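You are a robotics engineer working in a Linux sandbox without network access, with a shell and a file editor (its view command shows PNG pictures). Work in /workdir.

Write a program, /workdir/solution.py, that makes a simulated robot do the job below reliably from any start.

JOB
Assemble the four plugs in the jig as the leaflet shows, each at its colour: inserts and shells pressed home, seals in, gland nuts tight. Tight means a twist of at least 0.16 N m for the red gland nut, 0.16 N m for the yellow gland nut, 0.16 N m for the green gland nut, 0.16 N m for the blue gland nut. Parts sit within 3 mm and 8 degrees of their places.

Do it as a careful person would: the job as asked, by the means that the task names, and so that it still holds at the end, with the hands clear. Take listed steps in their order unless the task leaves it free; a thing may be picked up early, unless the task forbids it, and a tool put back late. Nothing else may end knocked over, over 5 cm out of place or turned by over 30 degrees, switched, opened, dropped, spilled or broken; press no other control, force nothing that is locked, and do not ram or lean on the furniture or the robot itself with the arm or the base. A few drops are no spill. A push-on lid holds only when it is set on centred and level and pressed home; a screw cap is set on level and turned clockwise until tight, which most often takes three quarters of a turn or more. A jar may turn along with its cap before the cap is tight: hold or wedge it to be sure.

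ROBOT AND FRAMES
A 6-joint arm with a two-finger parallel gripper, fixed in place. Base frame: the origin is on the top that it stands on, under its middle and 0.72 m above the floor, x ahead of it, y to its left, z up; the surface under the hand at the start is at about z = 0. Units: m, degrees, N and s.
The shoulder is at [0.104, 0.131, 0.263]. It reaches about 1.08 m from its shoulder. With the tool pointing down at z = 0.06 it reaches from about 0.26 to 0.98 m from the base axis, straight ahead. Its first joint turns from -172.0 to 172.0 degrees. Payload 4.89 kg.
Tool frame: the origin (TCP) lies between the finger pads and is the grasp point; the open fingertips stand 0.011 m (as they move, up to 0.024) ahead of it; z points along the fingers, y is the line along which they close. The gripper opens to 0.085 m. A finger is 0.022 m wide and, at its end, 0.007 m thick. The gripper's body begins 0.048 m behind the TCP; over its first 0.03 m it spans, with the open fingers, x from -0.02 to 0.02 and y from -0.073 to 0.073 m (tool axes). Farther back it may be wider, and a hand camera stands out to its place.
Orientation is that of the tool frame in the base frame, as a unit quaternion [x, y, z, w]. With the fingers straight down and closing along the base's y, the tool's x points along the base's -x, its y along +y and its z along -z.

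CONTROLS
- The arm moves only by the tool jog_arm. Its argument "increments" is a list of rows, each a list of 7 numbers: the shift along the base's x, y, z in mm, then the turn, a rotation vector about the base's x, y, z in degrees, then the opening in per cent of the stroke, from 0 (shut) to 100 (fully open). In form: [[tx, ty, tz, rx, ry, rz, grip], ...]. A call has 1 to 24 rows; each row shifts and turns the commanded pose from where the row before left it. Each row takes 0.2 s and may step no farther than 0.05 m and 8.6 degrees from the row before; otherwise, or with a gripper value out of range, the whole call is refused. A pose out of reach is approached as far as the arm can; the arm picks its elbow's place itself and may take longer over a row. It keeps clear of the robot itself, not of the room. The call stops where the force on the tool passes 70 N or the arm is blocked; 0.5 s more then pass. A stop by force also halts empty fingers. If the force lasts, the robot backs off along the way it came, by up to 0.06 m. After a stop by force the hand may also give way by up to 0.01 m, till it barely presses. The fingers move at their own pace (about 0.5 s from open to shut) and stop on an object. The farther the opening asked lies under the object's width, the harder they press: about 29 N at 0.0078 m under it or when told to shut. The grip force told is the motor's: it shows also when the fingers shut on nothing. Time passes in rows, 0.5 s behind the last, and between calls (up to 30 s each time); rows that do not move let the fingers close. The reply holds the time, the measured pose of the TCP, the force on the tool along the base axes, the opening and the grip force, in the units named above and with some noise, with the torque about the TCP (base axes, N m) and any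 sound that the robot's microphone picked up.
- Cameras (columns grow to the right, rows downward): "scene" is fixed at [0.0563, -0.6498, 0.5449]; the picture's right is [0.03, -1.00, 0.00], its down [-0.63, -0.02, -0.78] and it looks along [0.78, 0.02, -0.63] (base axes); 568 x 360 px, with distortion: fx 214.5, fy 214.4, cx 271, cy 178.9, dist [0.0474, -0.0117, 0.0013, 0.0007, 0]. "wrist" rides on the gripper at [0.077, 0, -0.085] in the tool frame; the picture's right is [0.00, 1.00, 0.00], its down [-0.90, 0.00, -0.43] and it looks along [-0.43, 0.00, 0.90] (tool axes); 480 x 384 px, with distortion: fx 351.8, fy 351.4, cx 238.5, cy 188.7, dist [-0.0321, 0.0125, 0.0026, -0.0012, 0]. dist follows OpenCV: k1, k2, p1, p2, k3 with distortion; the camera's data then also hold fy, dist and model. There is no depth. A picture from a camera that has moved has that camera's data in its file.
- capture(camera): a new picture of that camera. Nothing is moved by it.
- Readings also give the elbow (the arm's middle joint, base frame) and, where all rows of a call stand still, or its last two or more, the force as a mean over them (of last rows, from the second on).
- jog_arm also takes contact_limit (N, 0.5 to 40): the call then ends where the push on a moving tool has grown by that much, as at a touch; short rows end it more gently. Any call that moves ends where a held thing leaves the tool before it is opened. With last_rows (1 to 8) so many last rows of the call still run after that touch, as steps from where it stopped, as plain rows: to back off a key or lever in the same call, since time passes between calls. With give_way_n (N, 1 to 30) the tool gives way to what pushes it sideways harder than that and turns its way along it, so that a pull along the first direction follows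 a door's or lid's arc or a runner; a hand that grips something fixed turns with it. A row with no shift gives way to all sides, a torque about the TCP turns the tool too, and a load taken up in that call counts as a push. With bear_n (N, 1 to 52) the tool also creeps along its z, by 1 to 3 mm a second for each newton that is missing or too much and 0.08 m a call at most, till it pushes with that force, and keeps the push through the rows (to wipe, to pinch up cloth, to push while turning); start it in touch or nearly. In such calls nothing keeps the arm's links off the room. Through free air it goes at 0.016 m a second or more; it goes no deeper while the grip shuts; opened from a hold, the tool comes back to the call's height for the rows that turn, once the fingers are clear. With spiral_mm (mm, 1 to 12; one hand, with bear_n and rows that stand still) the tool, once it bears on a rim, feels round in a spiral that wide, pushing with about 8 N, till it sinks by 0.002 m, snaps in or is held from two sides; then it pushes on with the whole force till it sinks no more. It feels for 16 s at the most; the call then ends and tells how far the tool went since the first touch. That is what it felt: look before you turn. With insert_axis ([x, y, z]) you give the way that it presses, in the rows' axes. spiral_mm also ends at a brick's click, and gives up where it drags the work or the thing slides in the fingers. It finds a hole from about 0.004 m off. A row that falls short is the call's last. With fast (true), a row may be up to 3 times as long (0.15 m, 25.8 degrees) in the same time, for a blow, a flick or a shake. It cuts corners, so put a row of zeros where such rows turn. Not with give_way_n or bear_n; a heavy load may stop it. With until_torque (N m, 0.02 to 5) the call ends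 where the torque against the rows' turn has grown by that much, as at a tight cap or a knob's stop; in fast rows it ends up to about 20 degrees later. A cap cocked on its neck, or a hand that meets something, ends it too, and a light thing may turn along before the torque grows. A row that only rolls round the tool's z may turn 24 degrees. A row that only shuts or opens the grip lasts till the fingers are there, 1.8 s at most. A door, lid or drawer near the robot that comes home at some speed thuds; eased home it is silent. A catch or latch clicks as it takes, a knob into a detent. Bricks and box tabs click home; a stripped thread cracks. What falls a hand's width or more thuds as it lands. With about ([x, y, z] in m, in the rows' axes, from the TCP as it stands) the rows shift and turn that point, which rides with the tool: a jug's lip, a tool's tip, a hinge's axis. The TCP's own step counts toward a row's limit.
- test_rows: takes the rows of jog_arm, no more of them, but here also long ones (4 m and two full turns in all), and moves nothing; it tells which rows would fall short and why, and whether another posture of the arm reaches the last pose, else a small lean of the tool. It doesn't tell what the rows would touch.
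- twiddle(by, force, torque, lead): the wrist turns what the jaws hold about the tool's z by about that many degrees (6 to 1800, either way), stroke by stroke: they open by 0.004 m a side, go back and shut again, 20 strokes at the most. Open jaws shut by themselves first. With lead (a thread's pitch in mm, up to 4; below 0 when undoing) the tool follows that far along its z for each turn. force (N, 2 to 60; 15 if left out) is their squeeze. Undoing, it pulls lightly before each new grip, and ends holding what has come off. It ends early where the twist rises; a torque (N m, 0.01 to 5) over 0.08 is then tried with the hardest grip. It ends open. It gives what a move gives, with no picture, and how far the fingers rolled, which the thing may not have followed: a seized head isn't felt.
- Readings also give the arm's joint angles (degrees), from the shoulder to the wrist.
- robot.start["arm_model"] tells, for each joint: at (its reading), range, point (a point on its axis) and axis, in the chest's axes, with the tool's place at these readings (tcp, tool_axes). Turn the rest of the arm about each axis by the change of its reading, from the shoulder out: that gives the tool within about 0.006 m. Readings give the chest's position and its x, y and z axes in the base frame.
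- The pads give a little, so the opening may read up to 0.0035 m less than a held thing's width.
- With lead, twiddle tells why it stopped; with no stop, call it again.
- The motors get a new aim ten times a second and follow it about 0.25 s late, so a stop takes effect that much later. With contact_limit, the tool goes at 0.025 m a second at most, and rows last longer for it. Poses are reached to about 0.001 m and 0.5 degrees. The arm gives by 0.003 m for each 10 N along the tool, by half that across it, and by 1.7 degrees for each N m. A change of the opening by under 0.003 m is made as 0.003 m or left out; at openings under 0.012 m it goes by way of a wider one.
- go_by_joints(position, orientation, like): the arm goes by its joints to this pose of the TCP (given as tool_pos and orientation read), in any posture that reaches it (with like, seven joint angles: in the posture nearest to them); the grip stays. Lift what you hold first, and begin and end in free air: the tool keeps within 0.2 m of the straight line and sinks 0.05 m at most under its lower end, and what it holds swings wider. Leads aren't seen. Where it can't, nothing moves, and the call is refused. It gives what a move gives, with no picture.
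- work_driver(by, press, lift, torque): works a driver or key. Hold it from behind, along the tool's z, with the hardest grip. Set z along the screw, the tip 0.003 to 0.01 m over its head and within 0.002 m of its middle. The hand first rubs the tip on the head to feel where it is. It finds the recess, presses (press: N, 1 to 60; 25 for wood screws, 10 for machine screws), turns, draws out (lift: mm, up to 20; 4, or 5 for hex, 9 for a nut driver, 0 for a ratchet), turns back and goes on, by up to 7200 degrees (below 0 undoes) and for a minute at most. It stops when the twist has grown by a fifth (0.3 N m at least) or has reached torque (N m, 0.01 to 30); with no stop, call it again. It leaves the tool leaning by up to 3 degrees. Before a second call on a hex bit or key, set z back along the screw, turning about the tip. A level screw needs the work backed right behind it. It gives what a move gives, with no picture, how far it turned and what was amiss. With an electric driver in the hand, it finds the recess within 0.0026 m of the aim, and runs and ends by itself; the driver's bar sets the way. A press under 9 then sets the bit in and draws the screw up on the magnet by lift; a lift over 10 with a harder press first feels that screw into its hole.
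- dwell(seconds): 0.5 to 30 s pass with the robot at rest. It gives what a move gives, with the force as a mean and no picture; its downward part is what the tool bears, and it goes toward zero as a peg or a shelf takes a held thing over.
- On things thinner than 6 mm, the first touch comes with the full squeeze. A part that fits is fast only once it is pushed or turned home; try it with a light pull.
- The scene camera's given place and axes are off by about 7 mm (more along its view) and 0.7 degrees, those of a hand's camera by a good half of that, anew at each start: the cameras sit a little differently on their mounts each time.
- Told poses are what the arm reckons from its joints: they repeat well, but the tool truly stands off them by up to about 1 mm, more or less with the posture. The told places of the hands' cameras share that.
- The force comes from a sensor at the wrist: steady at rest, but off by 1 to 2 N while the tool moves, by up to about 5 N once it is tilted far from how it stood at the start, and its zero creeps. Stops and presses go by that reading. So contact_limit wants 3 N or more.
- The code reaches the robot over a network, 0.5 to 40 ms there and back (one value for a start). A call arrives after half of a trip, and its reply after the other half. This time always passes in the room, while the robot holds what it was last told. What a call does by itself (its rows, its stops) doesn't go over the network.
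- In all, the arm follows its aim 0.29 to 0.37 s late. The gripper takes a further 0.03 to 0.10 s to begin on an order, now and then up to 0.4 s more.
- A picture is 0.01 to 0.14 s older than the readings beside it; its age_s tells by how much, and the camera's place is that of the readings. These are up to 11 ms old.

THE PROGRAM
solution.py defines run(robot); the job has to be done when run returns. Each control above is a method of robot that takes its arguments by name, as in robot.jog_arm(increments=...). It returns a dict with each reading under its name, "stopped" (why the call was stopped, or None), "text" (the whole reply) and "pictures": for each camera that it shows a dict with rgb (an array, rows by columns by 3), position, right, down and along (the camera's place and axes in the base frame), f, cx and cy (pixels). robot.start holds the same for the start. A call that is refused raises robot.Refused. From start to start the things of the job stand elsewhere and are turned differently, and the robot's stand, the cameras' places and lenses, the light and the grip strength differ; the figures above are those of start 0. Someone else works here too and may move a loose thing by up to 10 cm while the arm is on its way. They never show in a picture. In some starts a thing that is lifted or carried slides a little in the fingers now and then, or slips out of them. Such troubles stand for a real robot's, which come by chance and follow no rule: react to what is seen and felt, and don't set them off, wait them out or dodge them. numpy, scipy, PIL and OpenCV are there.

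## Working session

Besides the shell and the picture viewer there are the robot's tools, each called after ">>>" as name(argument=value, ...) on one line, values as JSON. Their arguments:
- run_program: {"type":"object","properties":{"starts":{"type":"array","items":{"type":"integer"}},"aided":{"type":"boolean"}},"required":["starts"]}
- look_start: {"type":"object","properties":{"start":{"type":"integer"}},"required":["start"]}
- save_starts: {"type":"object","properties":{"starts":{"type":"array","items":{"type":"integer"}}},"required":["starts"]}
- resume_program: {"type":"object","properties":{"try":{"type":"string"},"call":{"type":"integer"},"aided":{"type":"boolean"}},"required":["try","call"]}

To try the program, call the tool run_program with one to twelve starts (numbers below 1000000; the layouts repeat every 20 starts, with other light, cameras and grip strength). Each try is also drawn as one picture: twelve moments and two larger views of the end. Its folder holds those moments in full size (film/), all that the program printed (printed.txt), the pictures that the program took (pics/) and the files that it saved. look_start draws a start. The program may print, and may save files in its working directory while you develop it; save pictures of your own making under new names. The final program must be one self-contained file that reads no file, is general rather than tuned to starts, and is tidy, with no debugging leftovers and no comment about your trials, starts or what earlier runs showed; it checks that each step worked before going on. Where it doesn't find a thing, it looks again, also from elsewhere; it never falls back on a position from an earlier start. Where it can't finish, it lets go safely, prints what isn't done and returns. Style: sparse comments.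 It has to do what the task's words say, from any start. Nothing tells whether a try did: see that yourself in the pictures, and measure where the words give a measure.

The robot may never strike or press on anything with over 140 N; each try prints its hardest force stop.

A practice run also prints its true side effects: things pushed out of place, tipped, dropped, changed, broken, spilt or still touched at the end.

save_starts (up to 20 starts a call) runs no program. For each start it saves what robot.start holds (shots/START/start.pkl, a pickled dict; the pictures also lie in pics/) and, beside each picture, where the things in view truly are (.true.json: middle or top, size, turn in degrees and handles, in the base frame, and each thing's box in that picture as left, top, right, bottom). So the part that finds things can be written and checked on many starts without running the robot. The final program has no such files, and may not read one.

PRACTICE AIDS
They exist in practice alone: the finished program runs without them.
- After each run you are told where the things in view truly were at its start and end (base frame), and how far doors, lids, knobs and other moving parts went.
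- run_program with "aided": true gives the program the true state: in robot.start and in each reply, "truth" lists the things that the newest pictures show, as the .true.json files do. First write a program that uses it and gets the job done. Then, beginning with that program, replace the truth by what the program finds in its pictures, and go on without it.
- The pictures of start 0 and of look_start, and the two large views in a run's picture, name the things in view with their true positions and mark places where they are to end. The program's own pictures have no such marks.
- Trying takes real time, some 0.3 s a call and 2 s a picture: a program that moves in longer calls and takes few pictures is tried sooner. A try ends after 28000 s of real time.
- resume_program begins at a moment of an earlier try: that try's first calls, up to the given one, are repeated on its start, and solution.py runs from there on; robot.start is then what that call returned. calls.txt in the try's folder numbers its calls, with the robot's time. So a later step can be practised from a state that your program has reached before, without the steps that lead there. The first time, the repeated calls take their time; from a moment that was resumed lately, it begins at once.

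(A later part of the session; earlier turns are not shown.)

```bash
cd /workdir; cat src/80_handling.py
```

```text
# ---------------------------------------------------------------- handling one part

STIFFNESS = 2.7
SAFE_HEIGHT = 55.0
FULL_SQUEEZE = 9.0
# Above its place on the plug: where a part begins to enter, and how far short of it it may stop.
ENTRY = {INSERT: 19.0, SHELL: 22.0, SEAL: 7.5, NUT: 18.3}
SLACK = {INSERT: 4.0, SHELL: 4.0, SEAL: 2.5, NUT: 3.0}
SEARCH = np.r_[[np.zeros(3)], 1.5 * RADIALS[::6], 2.5 * RADIALS[3::6]]


class Handler:
    """Picks a part up, carries it, and sets it down or fits it."""

    def __init__(self, stock):
        self.stock, self.pilot = stock, stock.pilot
        self.arm, self.bench = stock.pilot.arm, stock.bench
        self.width, self.contact = 0.0, np.zeros(3)
        self.full_grip = 30.0

    def way_out(self, tool, part, gap, height):
        """The pose above a grasp from which the hand comes in and to which it takes the part; None if there is no room."""
        lowest = tool.to_world(hand_points(gap))[:, 2].min()
        points = np.r_[hand_points(gap), tool.to_local(part.hull()[::4] + 3 * UP)]
        upward = unit(UP - tool.R[:, 1] * tool.R[2, 1])
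        for way in (upward, unit(upward - tool.axis), -tool.axis):
            above = tool.shifted(way * max(height - lowest, 25) / way[2])
            R, p = stack(straight(tool, above, 6))
            if self.bench.room(R, p, hand_points(gap), part).min() > 1 and from_plate(points @ tool.R.T + p[:, None]).min() > 2:
                return above
        return None

    def opening_for(self, tool, part, width):
        room = self.bench.room(tool.R, tool.p, hand_points(width + FINGER_PLAY), part)
        return width + FINGER_PLAY + 2 * np.clip(room - 3, 0, 3)

    def reach(self, part, planner):
        """Brings the open hand over a part; returns the grasp, or None if there is no room for one."""
        arm, pilot = self.arm, self.pilot
        for tool, self.width, self.contact in planner.picks(arm.aim):
            gap = self.opening_for(tool, part, self.width)
            above = self.way_out(tool, part, gap, max(SAFE_HEIGHT, part.hull()[:, 2].max() + 10))
            if above and pilot.go(above, gap) and arm.can_follow(straight(above, tool, 10)):
                return tool
        return None

    def nudge(self, part):
        """Pushes or rolls a part that cannot be gripped towards free room."""
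        arm, hull, options = self.arm, part.hull(), []
        middle, low = part.pose.to_world(part.shape.middle) * [1, 1, 0], hull[:, 2].min()
        body = np.c_[hull[::3, :2], np.maximum(hull[::3, 2], low + 5)]
        for way, spin, rolling in itertools.product(RADIALS, (0, 90, 180, 270), (False, True)):
            if rolling and (abs(way @ part.pose.axis) > 0.4 or abs(part.pose.axis[2]) > 0.5):
                continue
            behind = ((middle - hull) @ way).max() + 14
            tip = middle + hull[:, 2].max() * UP if rolling else middle - behind * way + (low + 5) * UP
            start = Pose(rot_z(bearing(way) + spin) @ TOOL_DOWN, tip + fingertip(0) * UP)
            room = self.bench.room(*stack([start.shifted(way * t) for t in (0, 15, 30, 45)]), hand_points(0), part).min()
            ahead = self.bench.clearance(body + way * np.array([8, 20, 35])[:, None, None], part).min()
            gain = self.bench.clearance(middle + way * (20 if rolling else 35) + np.outer([low + 5, 45, 80], UP), part).clip(0, 60).mean()
            if room > 1 and ahead > -0.7:
                options.append((gain + min(room, 6) - effort(arm.aim, start.R, start.p), start, way, rolling))
        for _, start, way, rolling in sorted(options, key=first, reverse=True)[:8]:
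            above = start.shifted(max(115 - start.p[2], 25) * UP)
            if self.pilot.go(above, 0.0) and arm.can_follow([start, start.shifted(45 * way)]):
                arm.line(start.shifted(-3 * rolling * UP), 10, contact_limit=4)
                arm.line(arm.aim.shifted((26 if rolling else 42) * way - 0.5 * rolling * UP), 5, contact_limit=10)
                arm.lift(above.p[2] - arm.aim.p[2], 15)
                self.stock.put(part, part.pose.shifted((15 if rolling else 36) * way))
                return

    def pick(self, part, tool):
        arm, pilot = self.arm, self.pilot
        above, gap = arm.aim, arm.asked_gap
        if not arm.line(tool, 10, contact_limit=6):
            arm.line(above, 15)
            raise Trouble(f"the fingers met something on the way to the {part}")
        arm.set_gap(self.width - FULL_SQUEEZE)
        if not self.is_holding():
            arm.set_gap(gap)
            arm.line(above, 15)
            raise Trouble(f"the fingers did not close on the {part}")
        if part.shape is not SEAL:
            self.full_grip = arm.reply["grasp_force"]
        in_hand = arm.pose.inverse() @ part.pose
        square = from_rotvec(np.degrees(np.cross(in_hand.axis, unit(in_hand.axis * [1, 0, 1]))))
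        pilot.held, pilot.in_hand = part, Pose(square @ in_hand.R, (self.contact + square @ (in_hand.p - self.contact)) * [1, 0, 1])
        self.stock.put(part, None)
        if not arm.line(above, 12):
            raise Trouble(f"could not lift the {part}")

    def is_holding(self):
        return self.width - 3 < self.arm.gap < self.width + 2 and self.arm.reply["grasp_force"] > 8

    def check_hold(self):
        """Looks at the part in the fingers; tells how far it has slid."""
        part, before = self.pilot.held, self.pilot.in_hand
        if not self.is_holding():
            raise Trouble(f"the {part} slipped out")
        view = self.arm.picture(mask_fingers=False)
        tool, shape = view.tool, part.shape

        def fitted(pose, freedom):
            pose = fit_edges(shape, pose, [view], freedom, tool.R, 1.0)
            if shape is INSERT:
                pose = fit_edges(shape, pose, [view], [0, 0, 0, 0, 0, 4], pose.R, 1.0, shape.solids[1:])
            return likeness(shape, part.colour, pose, [view]), pose

        results = [fitted(tool @ before, [0.3, 0.15, 0.5, 0, 0.5, 0])]
        if results[0][0] < SURE or np.linalg.norm(tool.to_local(results[0][1].p) - before.p) > 0.8:
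            # One picture cannot tell the depth of so small a thing as the seal, so that is only followed along the fingers.
            play = float(shape is not SEAL)
            shifts = grid(np.arange(-6, 7) * play, [0], np.arange(-8, 11)) @ tool.R.T
            for swing_by in np.unique(np.array([0, -8, 8, -16, 16, -26, 26]) * play):
                R = rot_y(swing_by)
                pose = tool @ Pose(R @ before.R, self.contact + R @ (before.p - self.contact))
                quality, pose = fitted(slide(shape, part.colour, pose, [view], shifts), [2 * play, 0.15, 3, 0, 5 * play, 0])
                results.append((quality - 0.03, pose))
        quality, pose = max(results, key=first)
        self.debug = (view, pose, [round(r[0], 2) for r in results])
        if quality < (0.3 if shape is SEAL else 0.45):
            raise Trouble(f"cannot tell how the {part} sits in the fingers")
        self.pilot.in_hand = tool.inverse() @ pose
        return np.abs(self.pilot.in_hand.to_world(shape.hull) - before.to_world(shape.hull)).max()

    def carry(self, planner):
        """Brings the part over its next place; returns that place and whether it is the station."""
        arm, pilot, part = self.arm, self.pilot, self.pilot.held
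        self.check_hold()
        for _ in range(4):
            for place, is_home in planner.puts(arm.aim, pilot.in_hand, self.width):
                tool = self.tool_for(place)
                drop = place.to_world(part.shape.hull)[:, 2].min()
                above = tool.shifted((ENTRY[part.shape] + 12 if is_home else SAFE_HEIGHT - drop) * UP)
                if pilot.go(above) and arm.can_follow(straight(above, tool, 10)):
                    break
            else:
                raise Trouble(f"found no place for the {part}")
            if self.check_hold() < 2:
                return place, is_home
        raise Trouble(f"the {part} keeps sliding in the fingers")

    def tool_for(self, place):
        """The tool's pose that puts the held part there; nearly upright counts as upright."""
        tool = place @ self.pilot.in_hand.inverse()
        if slant(-tool.axis) < 1.5:
            R = rot_z(bearing(tool.R[:, 1]) - 90) @ TOOL_DOWN
            tool = Pose(R, place.p - R @ self.pilot.in_hand.p)
        return tool

    def let_go(self, lift):
        arm, pilot, part = self.arm, self.pilot, self.pilot.held
        pose = arm.pose @ pilot.in_hand
        arm.set_gap(self.opening_for(arm.aim, part, self.width))
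        pilot.held = None
        self.stock.put(part, pose)
        arm.line(arm.aim.shifted(lift * unit(UP - arm.aim.R[:, 1] * arm.aim.R[2, 1])), 15)

    def set_down(self, place):
        arm = self.arm
        tool = self.tool_for(place)
        if arm.line(tool.shifted(12 * UP), 10, contact_limit=6):
            arm.line(tool.shifted(-3 * UP), 2, contact_limit=3)
        self.let_go(SAFE_HEIGHT)

    def put_away(self):
        """Sets the held part down on a free spot, however it sits in the fingers."""
        arm, pilot = self.arm, self.pilot
        spot, points = self.bench.work_spot(pilot.held), pilot.outline(arm.gap)
        for R in [arm.aim.R, *(rot_z(np.arange(0, 360, 90)) @ TOOL_DOWN)]:
            lowest = (points @ R.T)[:, 2].min()
            if pilot.go(Pose(R, spot - R @ pilot.in_hand.p * [1, 1, 0] + (30 - lowest) * UP)):
                break
        arm.lift(-5 - arm.aim.to_world(points)[:, 2].min(), 10, contact_limit=4)
        self.let_go(SAFE_HEIGHT)

    def give_way(self, rest, push, pivot=None):
        """One step towards bearing down with this force and none sideways; with a pivot, none about that either."""
        arm = self.arm
        aim, load = arm.aim, arm.load - rest
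        side = np.linalg.norm(load[:2])
        down = np.clip((push - load[2]) / STIFFNESS, -2, 2.2 * ramp(side - 0.3 * load[2], 5, 1.5))
        aim = aim.shifted(np.r_[unit(load[:2]) * min(side / 4, 0.6) * ramp(side, 0.5, 1), -down])
        if pivot is not None:
            twist = load[3] - np.cross(pivot - aim.p, load[:3])[2] / 1000
            R = rot_z(0.6 * np.sign(twist) * ramp(abs(twist), 0.025, 0.08))
            aim = Pose(R @ aim.R, pivot + R @ (aim.p - pivot))
        return arm.follow([aim])

    def push(self, rest, force):
        """Presses straight down till a snap is heard, the force is reached or the fingers slide; then eases off."""
        arm = self.arm
        start, height, snaps = arm.aim, arm.pose.p[2], arm.snaps
        for _ in range(14):
            if (arm.snaps > snaps and not arm.popped) or (arm.load - rest)[2] > force or arm.pose.p[2] < height - 4:
                break
            self.give_way(rest, force + 2)
        arm.follow([Pose(start.R, np.r_[start.p[:2], arm.aim.p[2] + max((arm.load - rest)[2] - 1, 0) / STIFFNESS])] * 2)

    def feed(self, rest, floor):
        """Works the held part down till it stalls; tells whether that is at this height of the tool."""
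        arm, shape = self.arm, self.pilot.held.shape
        lowest, stalled = arm.pose.p[2], 0
        while self.is_holding() and lowest > floor - 1.5 and stalled < (2 if lowest < floor + SLACK[shape] else 8):
            self.give_way(rest, 4 if shape is NUT else 7, (arm.aim @ self.pilot.in_hand).p if shape is INSERT else None)
            lowest, stalled = (arm.pose.p[2], 0) if arm.pose.p[2] < lowest - 0.3 else (lowest, stalled + 1)
        return lowest < floor + SLACK[shape]

    def fit(self, place):
        """Lowers the held part onto its plug, and pushes it home where the grasp allows."""
        arm, part = self.arm, self.pilot.held
        shape, tool = part.shape, self.tool_for(place)
        foot = self.pilot.in_hand.to_world(-shape.half_height * UP)
        entry = ENTRY[shape] - (place.p[2] - self.bench.jig.p[2] - HOME_HEIGHT[shape])
        for offset in SEARCH:
            arm.line(tool.shifted(offset + (entry + 9) * UP), 10)
            for height in (6.5, 4.5, 3):
                arm.steer(foot, tool.to_world(foot) + offset + (entry + height) * UP)
            rest = arm.load
            arm.lift(-entry - 3, 3, contact_limit=4)
            if self.feed(rest, tool.p[2]) or not self.is_holding():
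                break
            arm.lift(tool.p[2] + entry + 3 - arm.pose.p[2], 4)
        else:
            arm.lift(10)
            raise Trouble(f"the {part} does not go in")
        if self.is_holding():
            firm = shape is SHELL or (shape is INSERT and slant(-tool.axis) < 25 and self.width < INSERT.width - 2)
            self.push(rest, 26 if firm else 0)

    def press(self, part, force):
        """Presses on a part with the shut fingertips; tells how far its top then stands above its place."""
        arm = self.arm
        spins = bearing(self.bench.jig.R[:, 0]) + np.arange(0, 360, 180 if part.shape is INSERT else 30)
        R = rot_z(spins) @ TOOL_DOWN
        touch = part.centre + (part.shape.half_height + fingertip(0)) * UP
        if not any(self.pilot.go(Pose(R[i], touch + 25 * UP), 0.0) for i in np.argsort(effort(arm.aim, R, touch))):
            raise Trouble(f"found no way to press the {part}")
        arm.set_gap(0.0)
        rest, above = arm.load, arm.aim
        if not arm.lift(-30, 3, contact_limit=4):
            self.push(rest, force if arm.pose.p[2] < touch[2] + 10 else 8)
        height = arm.pose.p[2] - touch[2] + 0.8
        arm.line(above, 15)
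        return height


# ---------------------------------------------------------------- screwing a nut on

PITCH, STROKE = 2.0, 165.0
NUT_GAP, RUNNING_GRIP = 38.0, 19.0
SEATED, TIGHT, WANTED_TWIST = 0.1, 0.19, 0.28


class Wrench:
    """Turns a nut that sits on its plug, in strokes of the last joint."""

    def __init__(self, handler, nut):
        self.handler, self.arm, self.nut = handler, handler.arm, nut
        self.rest = self.arm.load
        self.axis = nut.centre[:2]

    def come_in(self):
        arm = self.arm
        p = self.nut.centre + (fingertip(NUT.width) - 5) * UP
        if not self.handler.pilot.go(Pose(rolled(-UP, p, -STROKE), p + 28 * UP), NUT_GAP):
            raise Trouble(f"found no way to the {self.nut}")
        if not arm.lift(-28, 10, contact_limit=5):
            raise Trouble(f"the fingers met something on the way to the {self.nut}")

    def grip(self, force):
        self.arm.set_gap(NUT.width - 7.8 * min(force / self.handler.full_grip, 1.1))
        if abs(self.arm.gap - NUT.width) > 2.5:
            raise Trouble(f"the fingers did not close on the {self.nut}")

    def take_hold(self):
        arm = self.arm
        for _ in range(2):
            arm.steer(np.zeros(3), np.r_[self.axis, arm.pose.p[2]])
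        self.rest = arm.load
        self.grip(RUNNING_GRIP)

    def roll(self, degrees, pitch, **options):
        start = self.arm.aim
        angles = np.linspace(0, degrees, int(np.ceil(abs(degrees) / 20)) + 1)[1:]
        return self.arm.follow([Pose(start.R @ rot_z(angle), start.p - pitch * angle / 360 * UP) for angle in angles], **options)

    def swing_back(self, to):
        self.arm.set_gap(NUT_GAP)
        self.roll(to - self.arm.roll, 0)
        self.take_hold()

    def relax(self):
        """Eases the load on the plug, and pushes it back home if it has popped."""
        if self.arm.popped:
            self.handler.push(self.rest, 12)
        for _ in range(3):
            load = self.arm.load - self.rest
            if np.linalg.norm(load[:2]) > 2 or not -1 < load[2] < 4:
                self.handler.give_way(self.rest, 1)

    @property
    def twist(self):
        return (self.arm.load - self.rest)[3]

    def run_down(self):
        """Turns till the twist rises; tells whether it did."""
        arm = self.arm
        self.take_hold()
        for _ in range(6):
            places = []
            for _ in range(3):
                self.relax()
                places.append(arm.pose.p[:2])
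                if not self.roll(2 * STROKE / 3, PITCH, until_torque=SEATED) or self.twist > SEATED:
                    return True
            if arm.popped:
                break
            self.axis = np.mean(places, 0)
            self.swing_back(-STROKE)
        return False

    def wring(self):
        """Twists the seated nut with a firm grip; returns the twist reached."""
        if self.arm.roll > STROKE - 80:
            self.swing_back(0)
        self.relax()
        self.grip(34)
        twists = [0.0]
        while max(twists) < WANTED_TWIST and self.arm.roll < STROKE and len(twists) < 40 and sum(twist > TIGHT for twist in twists) < 8:
            self.roll(4 if max(twists) < 0.12 else 2, PITCH)
            twists.append(self.twist)
        return max(twists)

    def tighten(self):
        """Returns the twist reached."""
        self.come_in()
        twist = self.wring() if self.run_down() else 0.0
        if self.arm.popped:
            # What has popped is drawn out a little, so that it can be pressed home afresh.
            self.arm.lift(2.5, 1)
        self.arm.set_gap(NUT_GAP)
        self.arm.lift(28, 10)
        return twist
```

```bash
cd /workdir; cat src/50_bench.py src/70_stock.py src/40_parts.py
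```

```text
# ---------------------------------------------------------------- what stands on the bench

class Bench:
    """A height map laid along the jig; y runs from the jig towards the leaflet and the wall."""
    HALF, COARSE, FINE = np.array([760.0, 560.0]), 5.0, 1.25
    LEVELS = np.r_[np.arange(0, 91, 3), 100, 115, 130, 160, 190, 220, 250, 280]
    UNKNOWN, WALL = 110.0, 415.0

    def __init__(self, jig):
        self.jig = jig
        self.frame = Pose(jig.R, jig.p * [1, 1, 0])
        self.local = level_grid((0, 0), self.HALF, self.COARSE, 0)
        self.cells = self.frame.to_world(self.local)
        self.carved = np.full(self.cells.shape[:2], self.UNKNOWN)
        self.parts, self.block = [], None
        self.leaflet, self.leaflet_half = self.frame @ Pose(np.eye(3), [0, 145, 0]), LEAFLET_HALF + 160
        self.fields = {}

    def changed(self):
        self.fields = {}

    def carved_by(self, views, heights):
        """Whatever lies on a ray that ends on bare bench is free air."""
        heights = heights.copy()
        for view in views:
            bare = cv2.erode((view.shade("bench") * view.clear > 0.5).astype(np.float32), np.ones((3, 3)))
            for z in (0, 12, 25, 40, 60, 80):
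                todo = heights > z
                heights[todo] = np.where(view.at(bare, self.cells[todo] + z * UP) > 0.5, z, heights[todo])
        return heights

    def carve(self, views):
        self.carved = self.carved_by(views, self.carved)
        self.changed()

    def match(self, solid, ignored, yaws, outside):
        """Where a footprint fits best: solid within, free round it. Outside tells how far points lie beyond it."""
        around = level_grid((0, 0), (250, 120), self.COARSE, 0)
        guesses = []
        for yaw in yaws:
            beyond = outside(*(around @ rot_z(yaw)).transpose(2, 0, 1)[:2])
            inner, ring = (cv2.filter2D(np.where(ignored, 0.6, image), -1, where / where.sum())
                           for image, where in ((solid, beyond < 0), (~solid, (beyond > 0) & (beyond < 15))))
            score = inner ** 3 * ring * (np.abs(self.local[..., :2]) < (480, 280)).all(-1)
            guesses.append((score.max(), Pose(self.frame.R @ rot_z(yaw), self.cells[np.unravel_index(score.argmax(), score.shape)])))
        return max(guesses, key=first)

    def find_furnishings(self, views):
        """Places the leaflet by its foot, and the slotted block."""
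        heights = self.carved_by(views, np.full(self.carved.shape, self.UNKNOWN))
        x, y = np.moveaxis(self.local[..., :2], -1, 0)
        score, foot = self.match(heights > 0, (y < 100) | (y > 320) | (np.abs(x) > 400), np.arange(-12, 12.1, 0.5),
                                 lambda x, y: np.where(y > 25, 99, np.maximum(np.abs(x) - LEAFLET_HALF, -y)))
        if score > 0.6:
            self.leaflet, self.leaflet_half = foot, LEAFLET_HALF
        ignored = self.covered(self.boxes()[:1], 0) | (from_plate(self.cells) < 70)
        score, pose = self.match(heights > BLOCK_HEIGHT + 1, ignored, np.arange(0, 90, 3.0), lambda x, y: np.maximum(np.abs(x), np.abs(y)) - BLOCK_HALF)
        views = best_views(views, pose.p, 70, 6)
        if score > 0.45 and views:
            self.block = fit_edges(BLOCK, pose.shifted(BLOCK_HEIGHT / 2 * UP), views, [6, 6, 0.2, 0, 0, 5], reach=4)
        self.changed()

    def behind_leaflet(self, points, margin):
        x, y = np.moveaxis(self.leaflet.to_local(points)[..., :2], -1, 0)
        return np.where(np.abs(x) < self.leaflet_half + margin, np.maximum(y + margin, 0), 0)

    def boxes(self):
        return [(self.jig, JIG_HALF, JIG_HEIGHT)] + ([(self.block, (BLOCK_HALF, BLOCK_HALF), BLOCK_HEIGHT)] if self.block else [])

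    def covered(self, boxes, margin):
        return np.any([(np.abs(pose.to_local(self.cells)[..., :2]) < np.add(half, margin)).all(-1) for pose, half, _ in boxes], 0)

    def in_the_open(self, points):
        """Which points lie on the bench, the jig or the block, rather than on the leaflet or the robot."""
        low = ndimage.uniform_filter(((self.carved < 25) | self.covered(self.boxes(), 0)).astype(np.float32), 13)
        is_low = ndimage.map_coordinates(low, (self.to_index(points) * self.FINE / self.COARSE).T, order=0) > 0.3
        return is_low & (self.behind_leaflet(points, 0) < 3) & (from_plate(points) > 20)

    def placed_parts(self):
        return [part for part in self.parts if part.pose is not None]

    def strange_things(self):
        """Heights of everything but the jig, the block and the parts."""
        heights, y = self.carved.copy(), self.local[..., 1]
        heights[ndimage.binary_opening(heights == self.UNKNOWN, np.ones((20, 20))) & (y > 150)] = LEAFLET_HEIGHT
        heights[self.covered(self.boxes(), 20) | (self.behind_leaflet(self.cells, 25) > 0)] = 0
        for part in self.placed_parts():
            heights[np.linalg.norm((self.cells - part.centre)[..., :2], axis=-1) < part.shape.radius + 20] = 0
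        heights = np.maximum(heights, np.minimum(LEAFLET_SLOPE * self.behind_leaflet(self.cells, 12), LEAFLET_HEIGHT))
        heights[y > self.WALL] = 999
        return heights

    def to_index(self, points):
        return (self.frame.to_local(points)[..., :2] + self.HALF) / self.FINE

    def heights(self, without):
        size = (2 * self.HALF / self.FINE).astype(int) + 1
        heights = cv2.resize(self.strange_things().astype(np.float32), tuple(size[::-1]), interpolation=cv2.INTER_NEAREST)
        patches = [(pose.to_world(grid([-half[0], half[0]], [-half[1], half[1]], [0])), top) for pose, half, top in self.boxes()]
        patches.append((SHOULDER + 135 * rot_z(np.arange(0, 360, 20))[:, :, 0], 270))
        for part in self.placed_parts():
            if part is not without:
                patches += [(points, points[:, 2].max()) for points in part.solids()]
        for points, top in patches:
            corners = self.to_index(points)[:, ::-1]
            low = np.clip(corners.min(0).astype(int), 0, size[::-1] - 1)
            window = heights[low[1]:max(int(corners[:, 1].max()) + 2, 0), low[0]:max(int(corners[:, 0].max()) + 2, 0)]
            if window.size:
                stamp = np.zeros(window.shape, np.float32)
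                cv2.fillConvexPoly(stamp, cv2.convexHull(((corners - low) * 16).round().astype(np.int32)), float(top), shift=4)
                np.maximum(window, stamp, out=window)
        return heights

    def clearance(self, points, without=None):
        """Level distance from each point to the nearest thing that reaches up to it."""
        if without not in self.fields:
            heights = self.heights(without)
            self.fields = {**dict(list(self.fields.items())[-1:]), without: np.array([
                (4 * self.FINE * cv2.distanceTransform((heights <= level).astype(np.uint8), cv2.DIST_L2, 5).clip(0, 50)).astype(np.uint8)
                for level in self.LEVELS])}
        field = self.fields[without]
        i, j = np.moveaxis(np.clip(self.to_index(points).round().astype(int), 0, np.array(field.shape[1:]) - 1), -1, 0)
        level = np.searchsorted(self.LEVELS, points[..., 2] - 1.5, "right") - 1
        return np.where(level < 0, -1.0, np.minimum(field[level, i, j] / 4 - self.FINE / 2, from_plate(points) - 1))

    def work_spot(self, without):
        """A free and handy place in front of the jig."""
        spots = self.frame.to_world(grid(np.arange(-200, 201, 20), np.arange(-240, -90, 20), [0]))
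        around = np.concatenate([RADIALS * radius + height * UP for radius, height in ((0, 2), (50, 2), (100, 20), (160, 50))])
        free = np.minimum(self.clearance(spots[:, None] + around, without), 30).mean(1)
        free += np.minimum(self.clearance(spots + 2 * UP, without), 50)
        return spots[np.argmax(free - np.abs(np.linalg.norm((spots - SHOULDER)[:, :2], axis=1) - 520) / 60)]

    def room(self, R, p, points, without=None):
        """For tool poses, the least clearance of these tool points and of the arm; negative out of reach."""
        posture = Posture(R, p)
        hand = self.clearance(points @ np.swapaxes(R, -1, -2) + p[..., None, :], without).min(-1)
        links = posture.links()
        arm_clear = (self.clearance(links[..., 3:, :] - 58 * UP, without) > 55).all(-1)
        from_wall = self.WALL - self.frame.to_local(links)[..., 1] - 60
        under_shelf = (links[..., 2] + 60 < np.interp(from_wall, [20, 170, 215, 216], [420, 600, 600, 9999])).all(-1)
        return np.where(posture.in_reach & arm_clear & under_shelf, hand, -9.0)


# ---------------------------------------------------------------- keeping track of the parts

class Stock:
    """Finds the loose parts, and finds them again when they are no longer where they were."""
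    NEAR_SPOTS = ((-170, -90), (-370, -70), (-370, 190), (-170, 210), (170, 190), (370, 170), (370, -70), (170, -130))
    FAR_SPOTS = ((0, -230), (-280, -220), (-500, 40), (-330, 320), (-270, 60), (0, 110), (270, 40), (330, 320), (520, 100), (330, -220))

    def __init__(self, pilot):
        self.pilot, self.bench = pilot, pilot.bench
        self.parts = [Part(shape, "black" if shape is SEAL else colour) for shape in (INSERT, SHELL, SEAL, NUT) for colour in COLOURS]
        self.bench.parts = self.parts
        self.unfound = set()

    def missing(self):
        return [part for part in self.parts if part.pose is None]

    def put(self, part, pose):
        part.pose = pose
        self.bench.changed()

    def masked(self, views, keep=None):
        hulls = [part.hull() for part in self.bench.placed_parts() if part is not keep]
        return [view.without(hulls, 1) for view in views]

    def survey(self, spots, views):
        for x, y in spots:
            target = self.bench.frame.to_world([x, y, 0]) - SHOULDER * [1, 1, 0]
            target = target * max(1, 300 / np.linalg.norm(target)) + SHOULDER * [1, 1, 0]
            view = self.pilot.look(target, 380, unlike=views[-1:])
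            if view:
                views.append(view)

    def take(self, views=()):
        """Looks over the bench for the parts that have no place."""
        views = list(views)
        self.survey(self.NEAR_SPOTS, views)
        self.bench.find_furnishings(views)
        self.forget_gone(views)
        for spots in ((), self.FAR_SPOTS):
            if self.missing():
                self.survey(spots, views)
                for colour, spot in self.identify(views)[:8]:
                    if any(part.colour == colour for part in self.missing()) and self.is_free(spot):
                        close = []
                        for slant_wanted in (22, 42, 32):
                            close += filter(None, [self.pilot.look(spot, 220, slant_wanted, unlike=close)])
                        self.identify(close, spot)
        self.unfound = set(self.missing())

    def is_free(self, point):
        return all(np.linalg.norm(part.centre - point) > 0.5 * part.shape.radius + 6 for part in self.bench.placed_parts())

    def identify(self, views, near=None):
        """Gives poses to the missing parts that the views show; returns the spots that stay unexplained."""
        centre, half = ((0, 30), (600, 380)) if near is None else (self.bench.frame.to_local(near), (48, 48))
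        cells = self.bench.frame.to_world(np.array([level_grid(centre, half, 4, z) for z in (9, 21, 35, 47)]))
        spots = []
        for colour, points in sightings(views, {part.colour for part in self.missing()}, cells).items():
            spots += [(colour, point) for point in points[self.bench.in_the_open(points)][:30]]
        doubtful = []
        for upright_only in (True, False):
            others, options, doubtful = self.masked(views), [], []
            for colour, spot in spots:
                for shape in {part.shape for part in self.missing() if part.colour == colour} if self.is_free(spot) else ():
                    options.append((*recognise(shape, colour, spot, others, upright_only), shape, colour, spot))
            for quality, pose, shape, colour, spot in sorted(options, key=first, reverse=True):
                wanted = [part for part in self.missing() if (part.shape, part.colour) == (shape, colour)]
                if wanted and quality > (0.72 if upright_only or near is None else LIKELY) and self.is_free(pose.p):
                    self.put(wanted[0], pose)
                elif wanted and not any(other is spot for _, other in doubtful):
                    doubtful.append((colour, spot))
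        return doubtful

    def is_gone(self, part, views):
        """Whether the views show something else where the part should be."""
        spots = part.pose.to_world(np.r_[RADIALS[::3], 0.5 * RADIALS[::3]] * 0.8 * part.shape.width / 2 + part.shape.middle)
        shares = [view.at(view.shade(part.colour), spots).mean() for view in views if view.at(view.clear, spots).min() > 0.99]
        return len(shares) >= 2 and max(shares) < 0.25

    def forget_gone(self, views, keep=None):
        for part in self.bench.placed_parts():
            if part.station is None and part is not keep and self.is_gone(part, self.masked(views, part)):
                self.put(part, None)

    def has_moved(self, part, view):
        return likeness(part.shape, part.colour, part.pose, self.masked([view], part)) < 0.45

    def locate(self, part):
        """Takes close looks at a part till its pose is sure."""
        views, quality = [], 0
        for slant_wanted in (22, 35, 45, 30):
            views += filter(None, [self.pilot.look(part.centre, 190, slant_wanted, unlike=views)])
            if len(views) < 2:
                continue
            quality, pose = recognise(part.shape, part.colour, part.centre, self.masked(views, part))
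            if quality > SURE - 0.03 * len(views) + 0.03 or self.is_gone(part, views):
                break
        if quality < LIKELY:
            self.put(part, None)
            raise Trouble(f"the {part} is not where it was")
        self.put(part, pose)
        self.forget_gone(views, part)


# ---------------------------------------------------------------- the parts' shapes

RADIALS = rot_z(np.arange(0, 360, 15))[:, :, 0]


def spread(a, b, step=1.2):
    count = max(1, int(round(np.linalg.norm(b - a) / step)))
    return a + (np.arange(count)[:, None] + 0.5) / count * (b - a)


class Lathe:
    """A round solid; its section runs counter-clockwise through (radius, z)."""

    def __init__(self, section, x=0.0):
        self.section, self.offset = np.array(section, float), np.array([x, 0.0, 0.0])
        steps = np.roll(self.section, -1, 0) - self.section
        self.normals = unit(steps[:, ::-1] * [1, -1])
        self.map = np.zeros((480, 240), np.uint8)
        cv2.fillPoly(self.map, [((self.section + [0, 30]) * 8).round().astype(np.int32)], 1)
        rings = [RADIALS * r + z * UP + self.offset for r, z in self.section]
        self.pieces = [np.r_[a, b] for a, b, step in zip(rings, rings[1:], steps) if step[1] > 0]

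    def inside(self, points):
        q = points - self.offset
        rows, columns = ((q[..., 2] + 30) * 8).round().astype(int), (np.hypot(q[..., 0], q[..., 1]) * 8).round().astype(int)
        return self.map[rows.clip(0, 479), columns.clip(0, 239)] > 0

    def edges(self, eye):
        eye = eye - self.offset
        for i, ((r, z), normal) in enumerate(zip(self.section, self.normals)):
            if r > 0:
                count = int(2 * np.pi * r / 1.2)
                frames = rot_z(np.arange(count) * 360 / count)
                ring = frames[:, :, 0] * r + z * UP
                facing = [((frames[:, :, 0] * n[0] + n[1] * UP) * (eye - ring)).sum(1) for n in (self.normals[i - 1], normal)]
                shows = (facing[0] * facing[1] < 0) | (self.normals[i - 1] @ normal < 0.5)
                yield ring[shows] + self.offset, frames[shows, :, 1]
            if normal[0] > 0.05:
                cosine = (r - normal[1] * (eye[2] - z) / normal[0]) / max(np.hypot(*eye[:2]), 1e-6)
                for side in (-1, 1) if abs(cosine) < 1 else ():
                    radial = rot_z(bearing(eye) + side * np.degrees(np.arccos(cosine)))[:, 0]
                    a, b = (radial * radius + height * UP for radius, height in self.section[[i, (i + 1) % len(self.section)]])
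                    yield spread(a, b) + self.offset, np.tile(unit(b - a), (len(spread(a, b)), 1))


class Box:
    def __init__(self, centre, half):
        self.centre, self.half = np.array(centre, float), np.array(half, float)
        self.pieces = [self.centre + grid([-1, 1], [-1, 1], [-1, 1]) * self.half]

    def inside(self, points):
        return (np.abs(points - self.centre) < self.half).all(-1)

    def edges(self, eye):
        for a, b in itertools.combinations(self.pieces[0], 2):
            if np.count_nonzero(a - b) == 1:
                yield spread(a, b), np.tile(unit(b - a), (len(spread(a, b)), 1))


class Shape:
    """A part about the middle of its bounding box, z up as it sits in the plug."""

    def __init__(self, name, body, extras=()):
        self.name, self.body, self.solids = name, body, [body, *extras]
        self.pieces = [piece for solid in self.solids for piece in solid.pieces]
        self.hull = np.unique(np.concatenate(self.pieces).round(2), axis=0)
        self.radius = np.linalg.norm(self.hull, axis=1).max()
        self.width = 2 * self.hull[:, 0].max()
        self.half_height = round(self.hull[:, 2].max())
        self.middle = np.average([piece.mean(0) for piece in body.pieces], 0, [np.ptp(piece, axis=0).prod() for piece in body.pieces])

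    def edges(self, eye, solids=None):
        """Points of the outline and creases that show from the eye, with their directions."""
        points, directions = (np.concatenate(items) for items in zip(*(edge for solid in solids or self.solids for edge in solid.edges(eye))))
        sight = points[:, None] + unit(eye - points)[:, None] * np.r_[0.6, 1.2, np.arange(2, 46, 1.5)][:, None]
        outward = unit(points * [1, 1, 0]) * 0.15
        hidden = np.any([solid.inside(sight + outward[:, None]) for solid in self.solids], 0).any(1)
        return points[~hidden], directions[~hidden]


INSERT = Shape("insert", Lathe([(0, -2.6), (18.4, -2.6), (18.5, 1.3), (15.5, 1.3), (15.5, 11.9), (0, 11.9)]), [
    *(Lathe([(0, -22), (1, -22), (1.9, -20), (1.9, -2.6), (0, -2.6)], x) for x in (-PIN_X, PIN_X)),
    *(Box((x, 0, 16), (2.9, 3.95, 4.05)) for x in (-PIN_X, PIN_X)),
    *(Lathe([(0, 20), (2.15, 20), (2.15, 21.8), (0, 21.8)], x) for x in (-PIN_X, PIN_X)),
    Box((0, 0, 16.3), (0.75, 3.75, 4.4))])
SHELL = Shape("shell", Lathe([(16, -21.7), (18.45, -21.7), (18.7, -18), (18.7, 4.7), (17.7, 7.9), (12, 12), (10.1, 14.2),
                              (9.7, 21.7), (6.9, 21.7), (6.9, 8), (16, 2)]))
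NUT = Shape("gland nut", Lathe([(10, -10.6), (13.5, -10.6), (13.9, -7), (13.9, 7), (13, 11), (4.7, 11), (4.7, 8.3), (10, 8.3)]))
SEAL = Shape("seal", Lathe([(3.6, -8.6), (6.25, -8.6), (6.55, -6.5), (6.55, 6.5), (6.25, 8.6), (3.6, 8.6)]))
BLOCK = Shape("block", Box((0, 0, 0), (BLOCK_HALF, BLOCK_HALF, BLOCK_HEIGHT / 2)))


class Part:
    """A part; its pose is None while it is in the hand or not found."""

    def __init__(self, shape, colour):
        self.shape, self.colour = shape, colour
        self.pose, self.station, self.tries, self.rests = None, None, 0, []

    def __str__(self):
        return self.shape.name if self.shape is SEAL else f"{self.colour} {self.shape.name}"

    @property
    def centre(self):
        return self.pose.p

    def solids(self):
        return [self.pose.to_world(piece) for piece in self.shape.pieces]

    def hull(self):
        return self.pose.to_world(self.shape.hull)
```

```bash
cd /workdir; cat solution.py; cat tmp/g2.py; cat tmp/sum.sh
```

```text
import sys; sys.path.insert(0,'/workdir')
from lib import *
from dev import *
def run(robot):
    spy=Spy(robot)
    st=dict(robot.start); st['pictures']=spy.capture(camera='wrist')['pictures']; spy.start=st
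    arm=Arm(spy); arm.asked_gap=23
    h=Handler.__new__(Handler); h.arm=arm
    def truth(tag):
        r=spy.capture(camera='wrist'); ts=[t for t in r['truth'] if np.hypot(t['centre'][0]-0.579,t['centre'][1]+0.211)<0.01]
        print(tag,' '.join(f"{t['name'][-5:]}:{1000*t['centre'][2]:.0f}/{t['yaw']:.0f}/{t['tilt']}" for t in ts),'z',round(arm.pose.p[2],1),arm.load,'popped',arm.popped,'snaps',arm.snaps)
    R0=rot_z(bearing(arm.pose.R[:,1])-90)@TOOL_DOWN; xy=np.array([579.,-211.2,0]); rest=np.array([-0.3,0,-0.4,0])
    arm.popped=1
    arm.set_gap(38); arm.lift(36,10); arm.aim=Pose(R0,xy+140*UP); arm.anchor(); truth('let go')
    arm.set_gap(48); arm.line(Pose(R0,xy+(52.5-2-6+fingertip(37.4))*UP),10,contact_limit=5); rest=arm.load
    arm.set_gap(28); truth('gripped')
    h.push(rest,26); truth('pushed')
    if arm.popped:
        arm.lift(2.5,1); truth('lifted'); h.push(rest,26); truth('pushed')
    arm.set_gap(48); arm.lift(60,10); truth('off')
import sys; sys.path.insert(0,'/workdir')
from off import *
rng=np.random.default_rng(int(sys.argv[1]))
class A: pass
for d in DATA[int(sys.argv[1])::4]:
    meta,V=replay(d); b=Bench(Pose(*meta['jig'])); b.carve(V); b.find_furnishings(V[:15]); st=Stock(Pilot(None,b)); t0=time.time()
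    T=[t for t in meta['T'].values() if t['name'].split()[-1] in SH]; src={}
    for p in st.parts:
        t=next((t for t in T if shape_of(t['name']) is p.shape and (p.shape is SEAL or t['name'].startswith(p.colour))),None)
        if t is None: continue
        T.remove(t); c=np.array(t['centre'])*1000; p.pose=Pose(rot_z(t['yaw']),c); src[p]=c
    b.carved=b.strange_things().clip(0,110); out=[]
    for k,p in enumerate(st.parts):
        if p.pose is None: continue
        station=b.jig@Pose(np.eye(3),[STATIONS[k%4],0,0]); p.pose=None; b.changed()
        for _ in range(50):
            tilt=rng.choice({INSERT:[48,106,142],SHELL:[90,90,180],SEAL:[90],NUT:[90,180]}[p.shape])
            R=rot_z(rng.uniform(0,360))@rot_y(tilt)@rot_z(90); c=src[p]+rng.uniform(0,1)*(station.p-src[p])+rng.normal(0,40,3); c[2]=-(p.shape.hull@R.T)[:,2].min()
            h=Pose(R,c).to_world(p.shape.hull); h[:,2]=h[:,2].clip(2)
            if b.clearance(h).min()>0: break
        p.pose=Pose(R,c); b.changed(); pl=Planner(b,p,station); g=next(pl.picks(V[0].tool),None); tot=pl.totals().min()
        if g is None: out.append(f'{p.shape.name[:3]}{tilt}:NONE(clear {b.clearance(h,p).min():.0f})')
        else:
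            tool,w,c=g; place,home=next(pl.puts(tool,tool.inverse()@p.pose,w)); t2=place@p.pose.inverse()@tool
            if p.shape is SEAL or tot>20: out.append(f"{p.shape.name[:3]}{tilt}:{tot:.0f} {slant(-tool.axis):.0f}>{slant(-t2.axis):.0f} {'home' if home else round(slant(place.axis))}/{place.p[2]:.0f}")
        p.pose=station@Pose(np.eye(3),HOME_HEIGHT[p.shape]*UP); p.station=1
    print(d[-7:],f'{time.time()-t0:.0f}s','; '.join(out),flush=True)
#!/bin/bash
# troubles, regrasps, nut rounds of a run
for d in /workdir/runs/$1_*; do echo "--- ${d##*_} takes $(grep -c '^>> take ' $d/log.txt) rests $(grep -c '^>> set_down' $d/log.txt) refused $(grep -c 'test_rows short' $d/log.txt) | $(grep '^<< \(press\|tighten\)' $d/log.txt | awk '{printf "%s%.2f ", substr($2,1,1), $3}')"; grep "^PRINT" $d/log.txt | grep -v assembled | sed 's/PRINT Trouble: //; s/the arm was stopped on its way: stopped in row [0-9]*://' | cut -c1-60 | uniq -c | tr -s ' ' | tr '\n' ';'; echo; done
```

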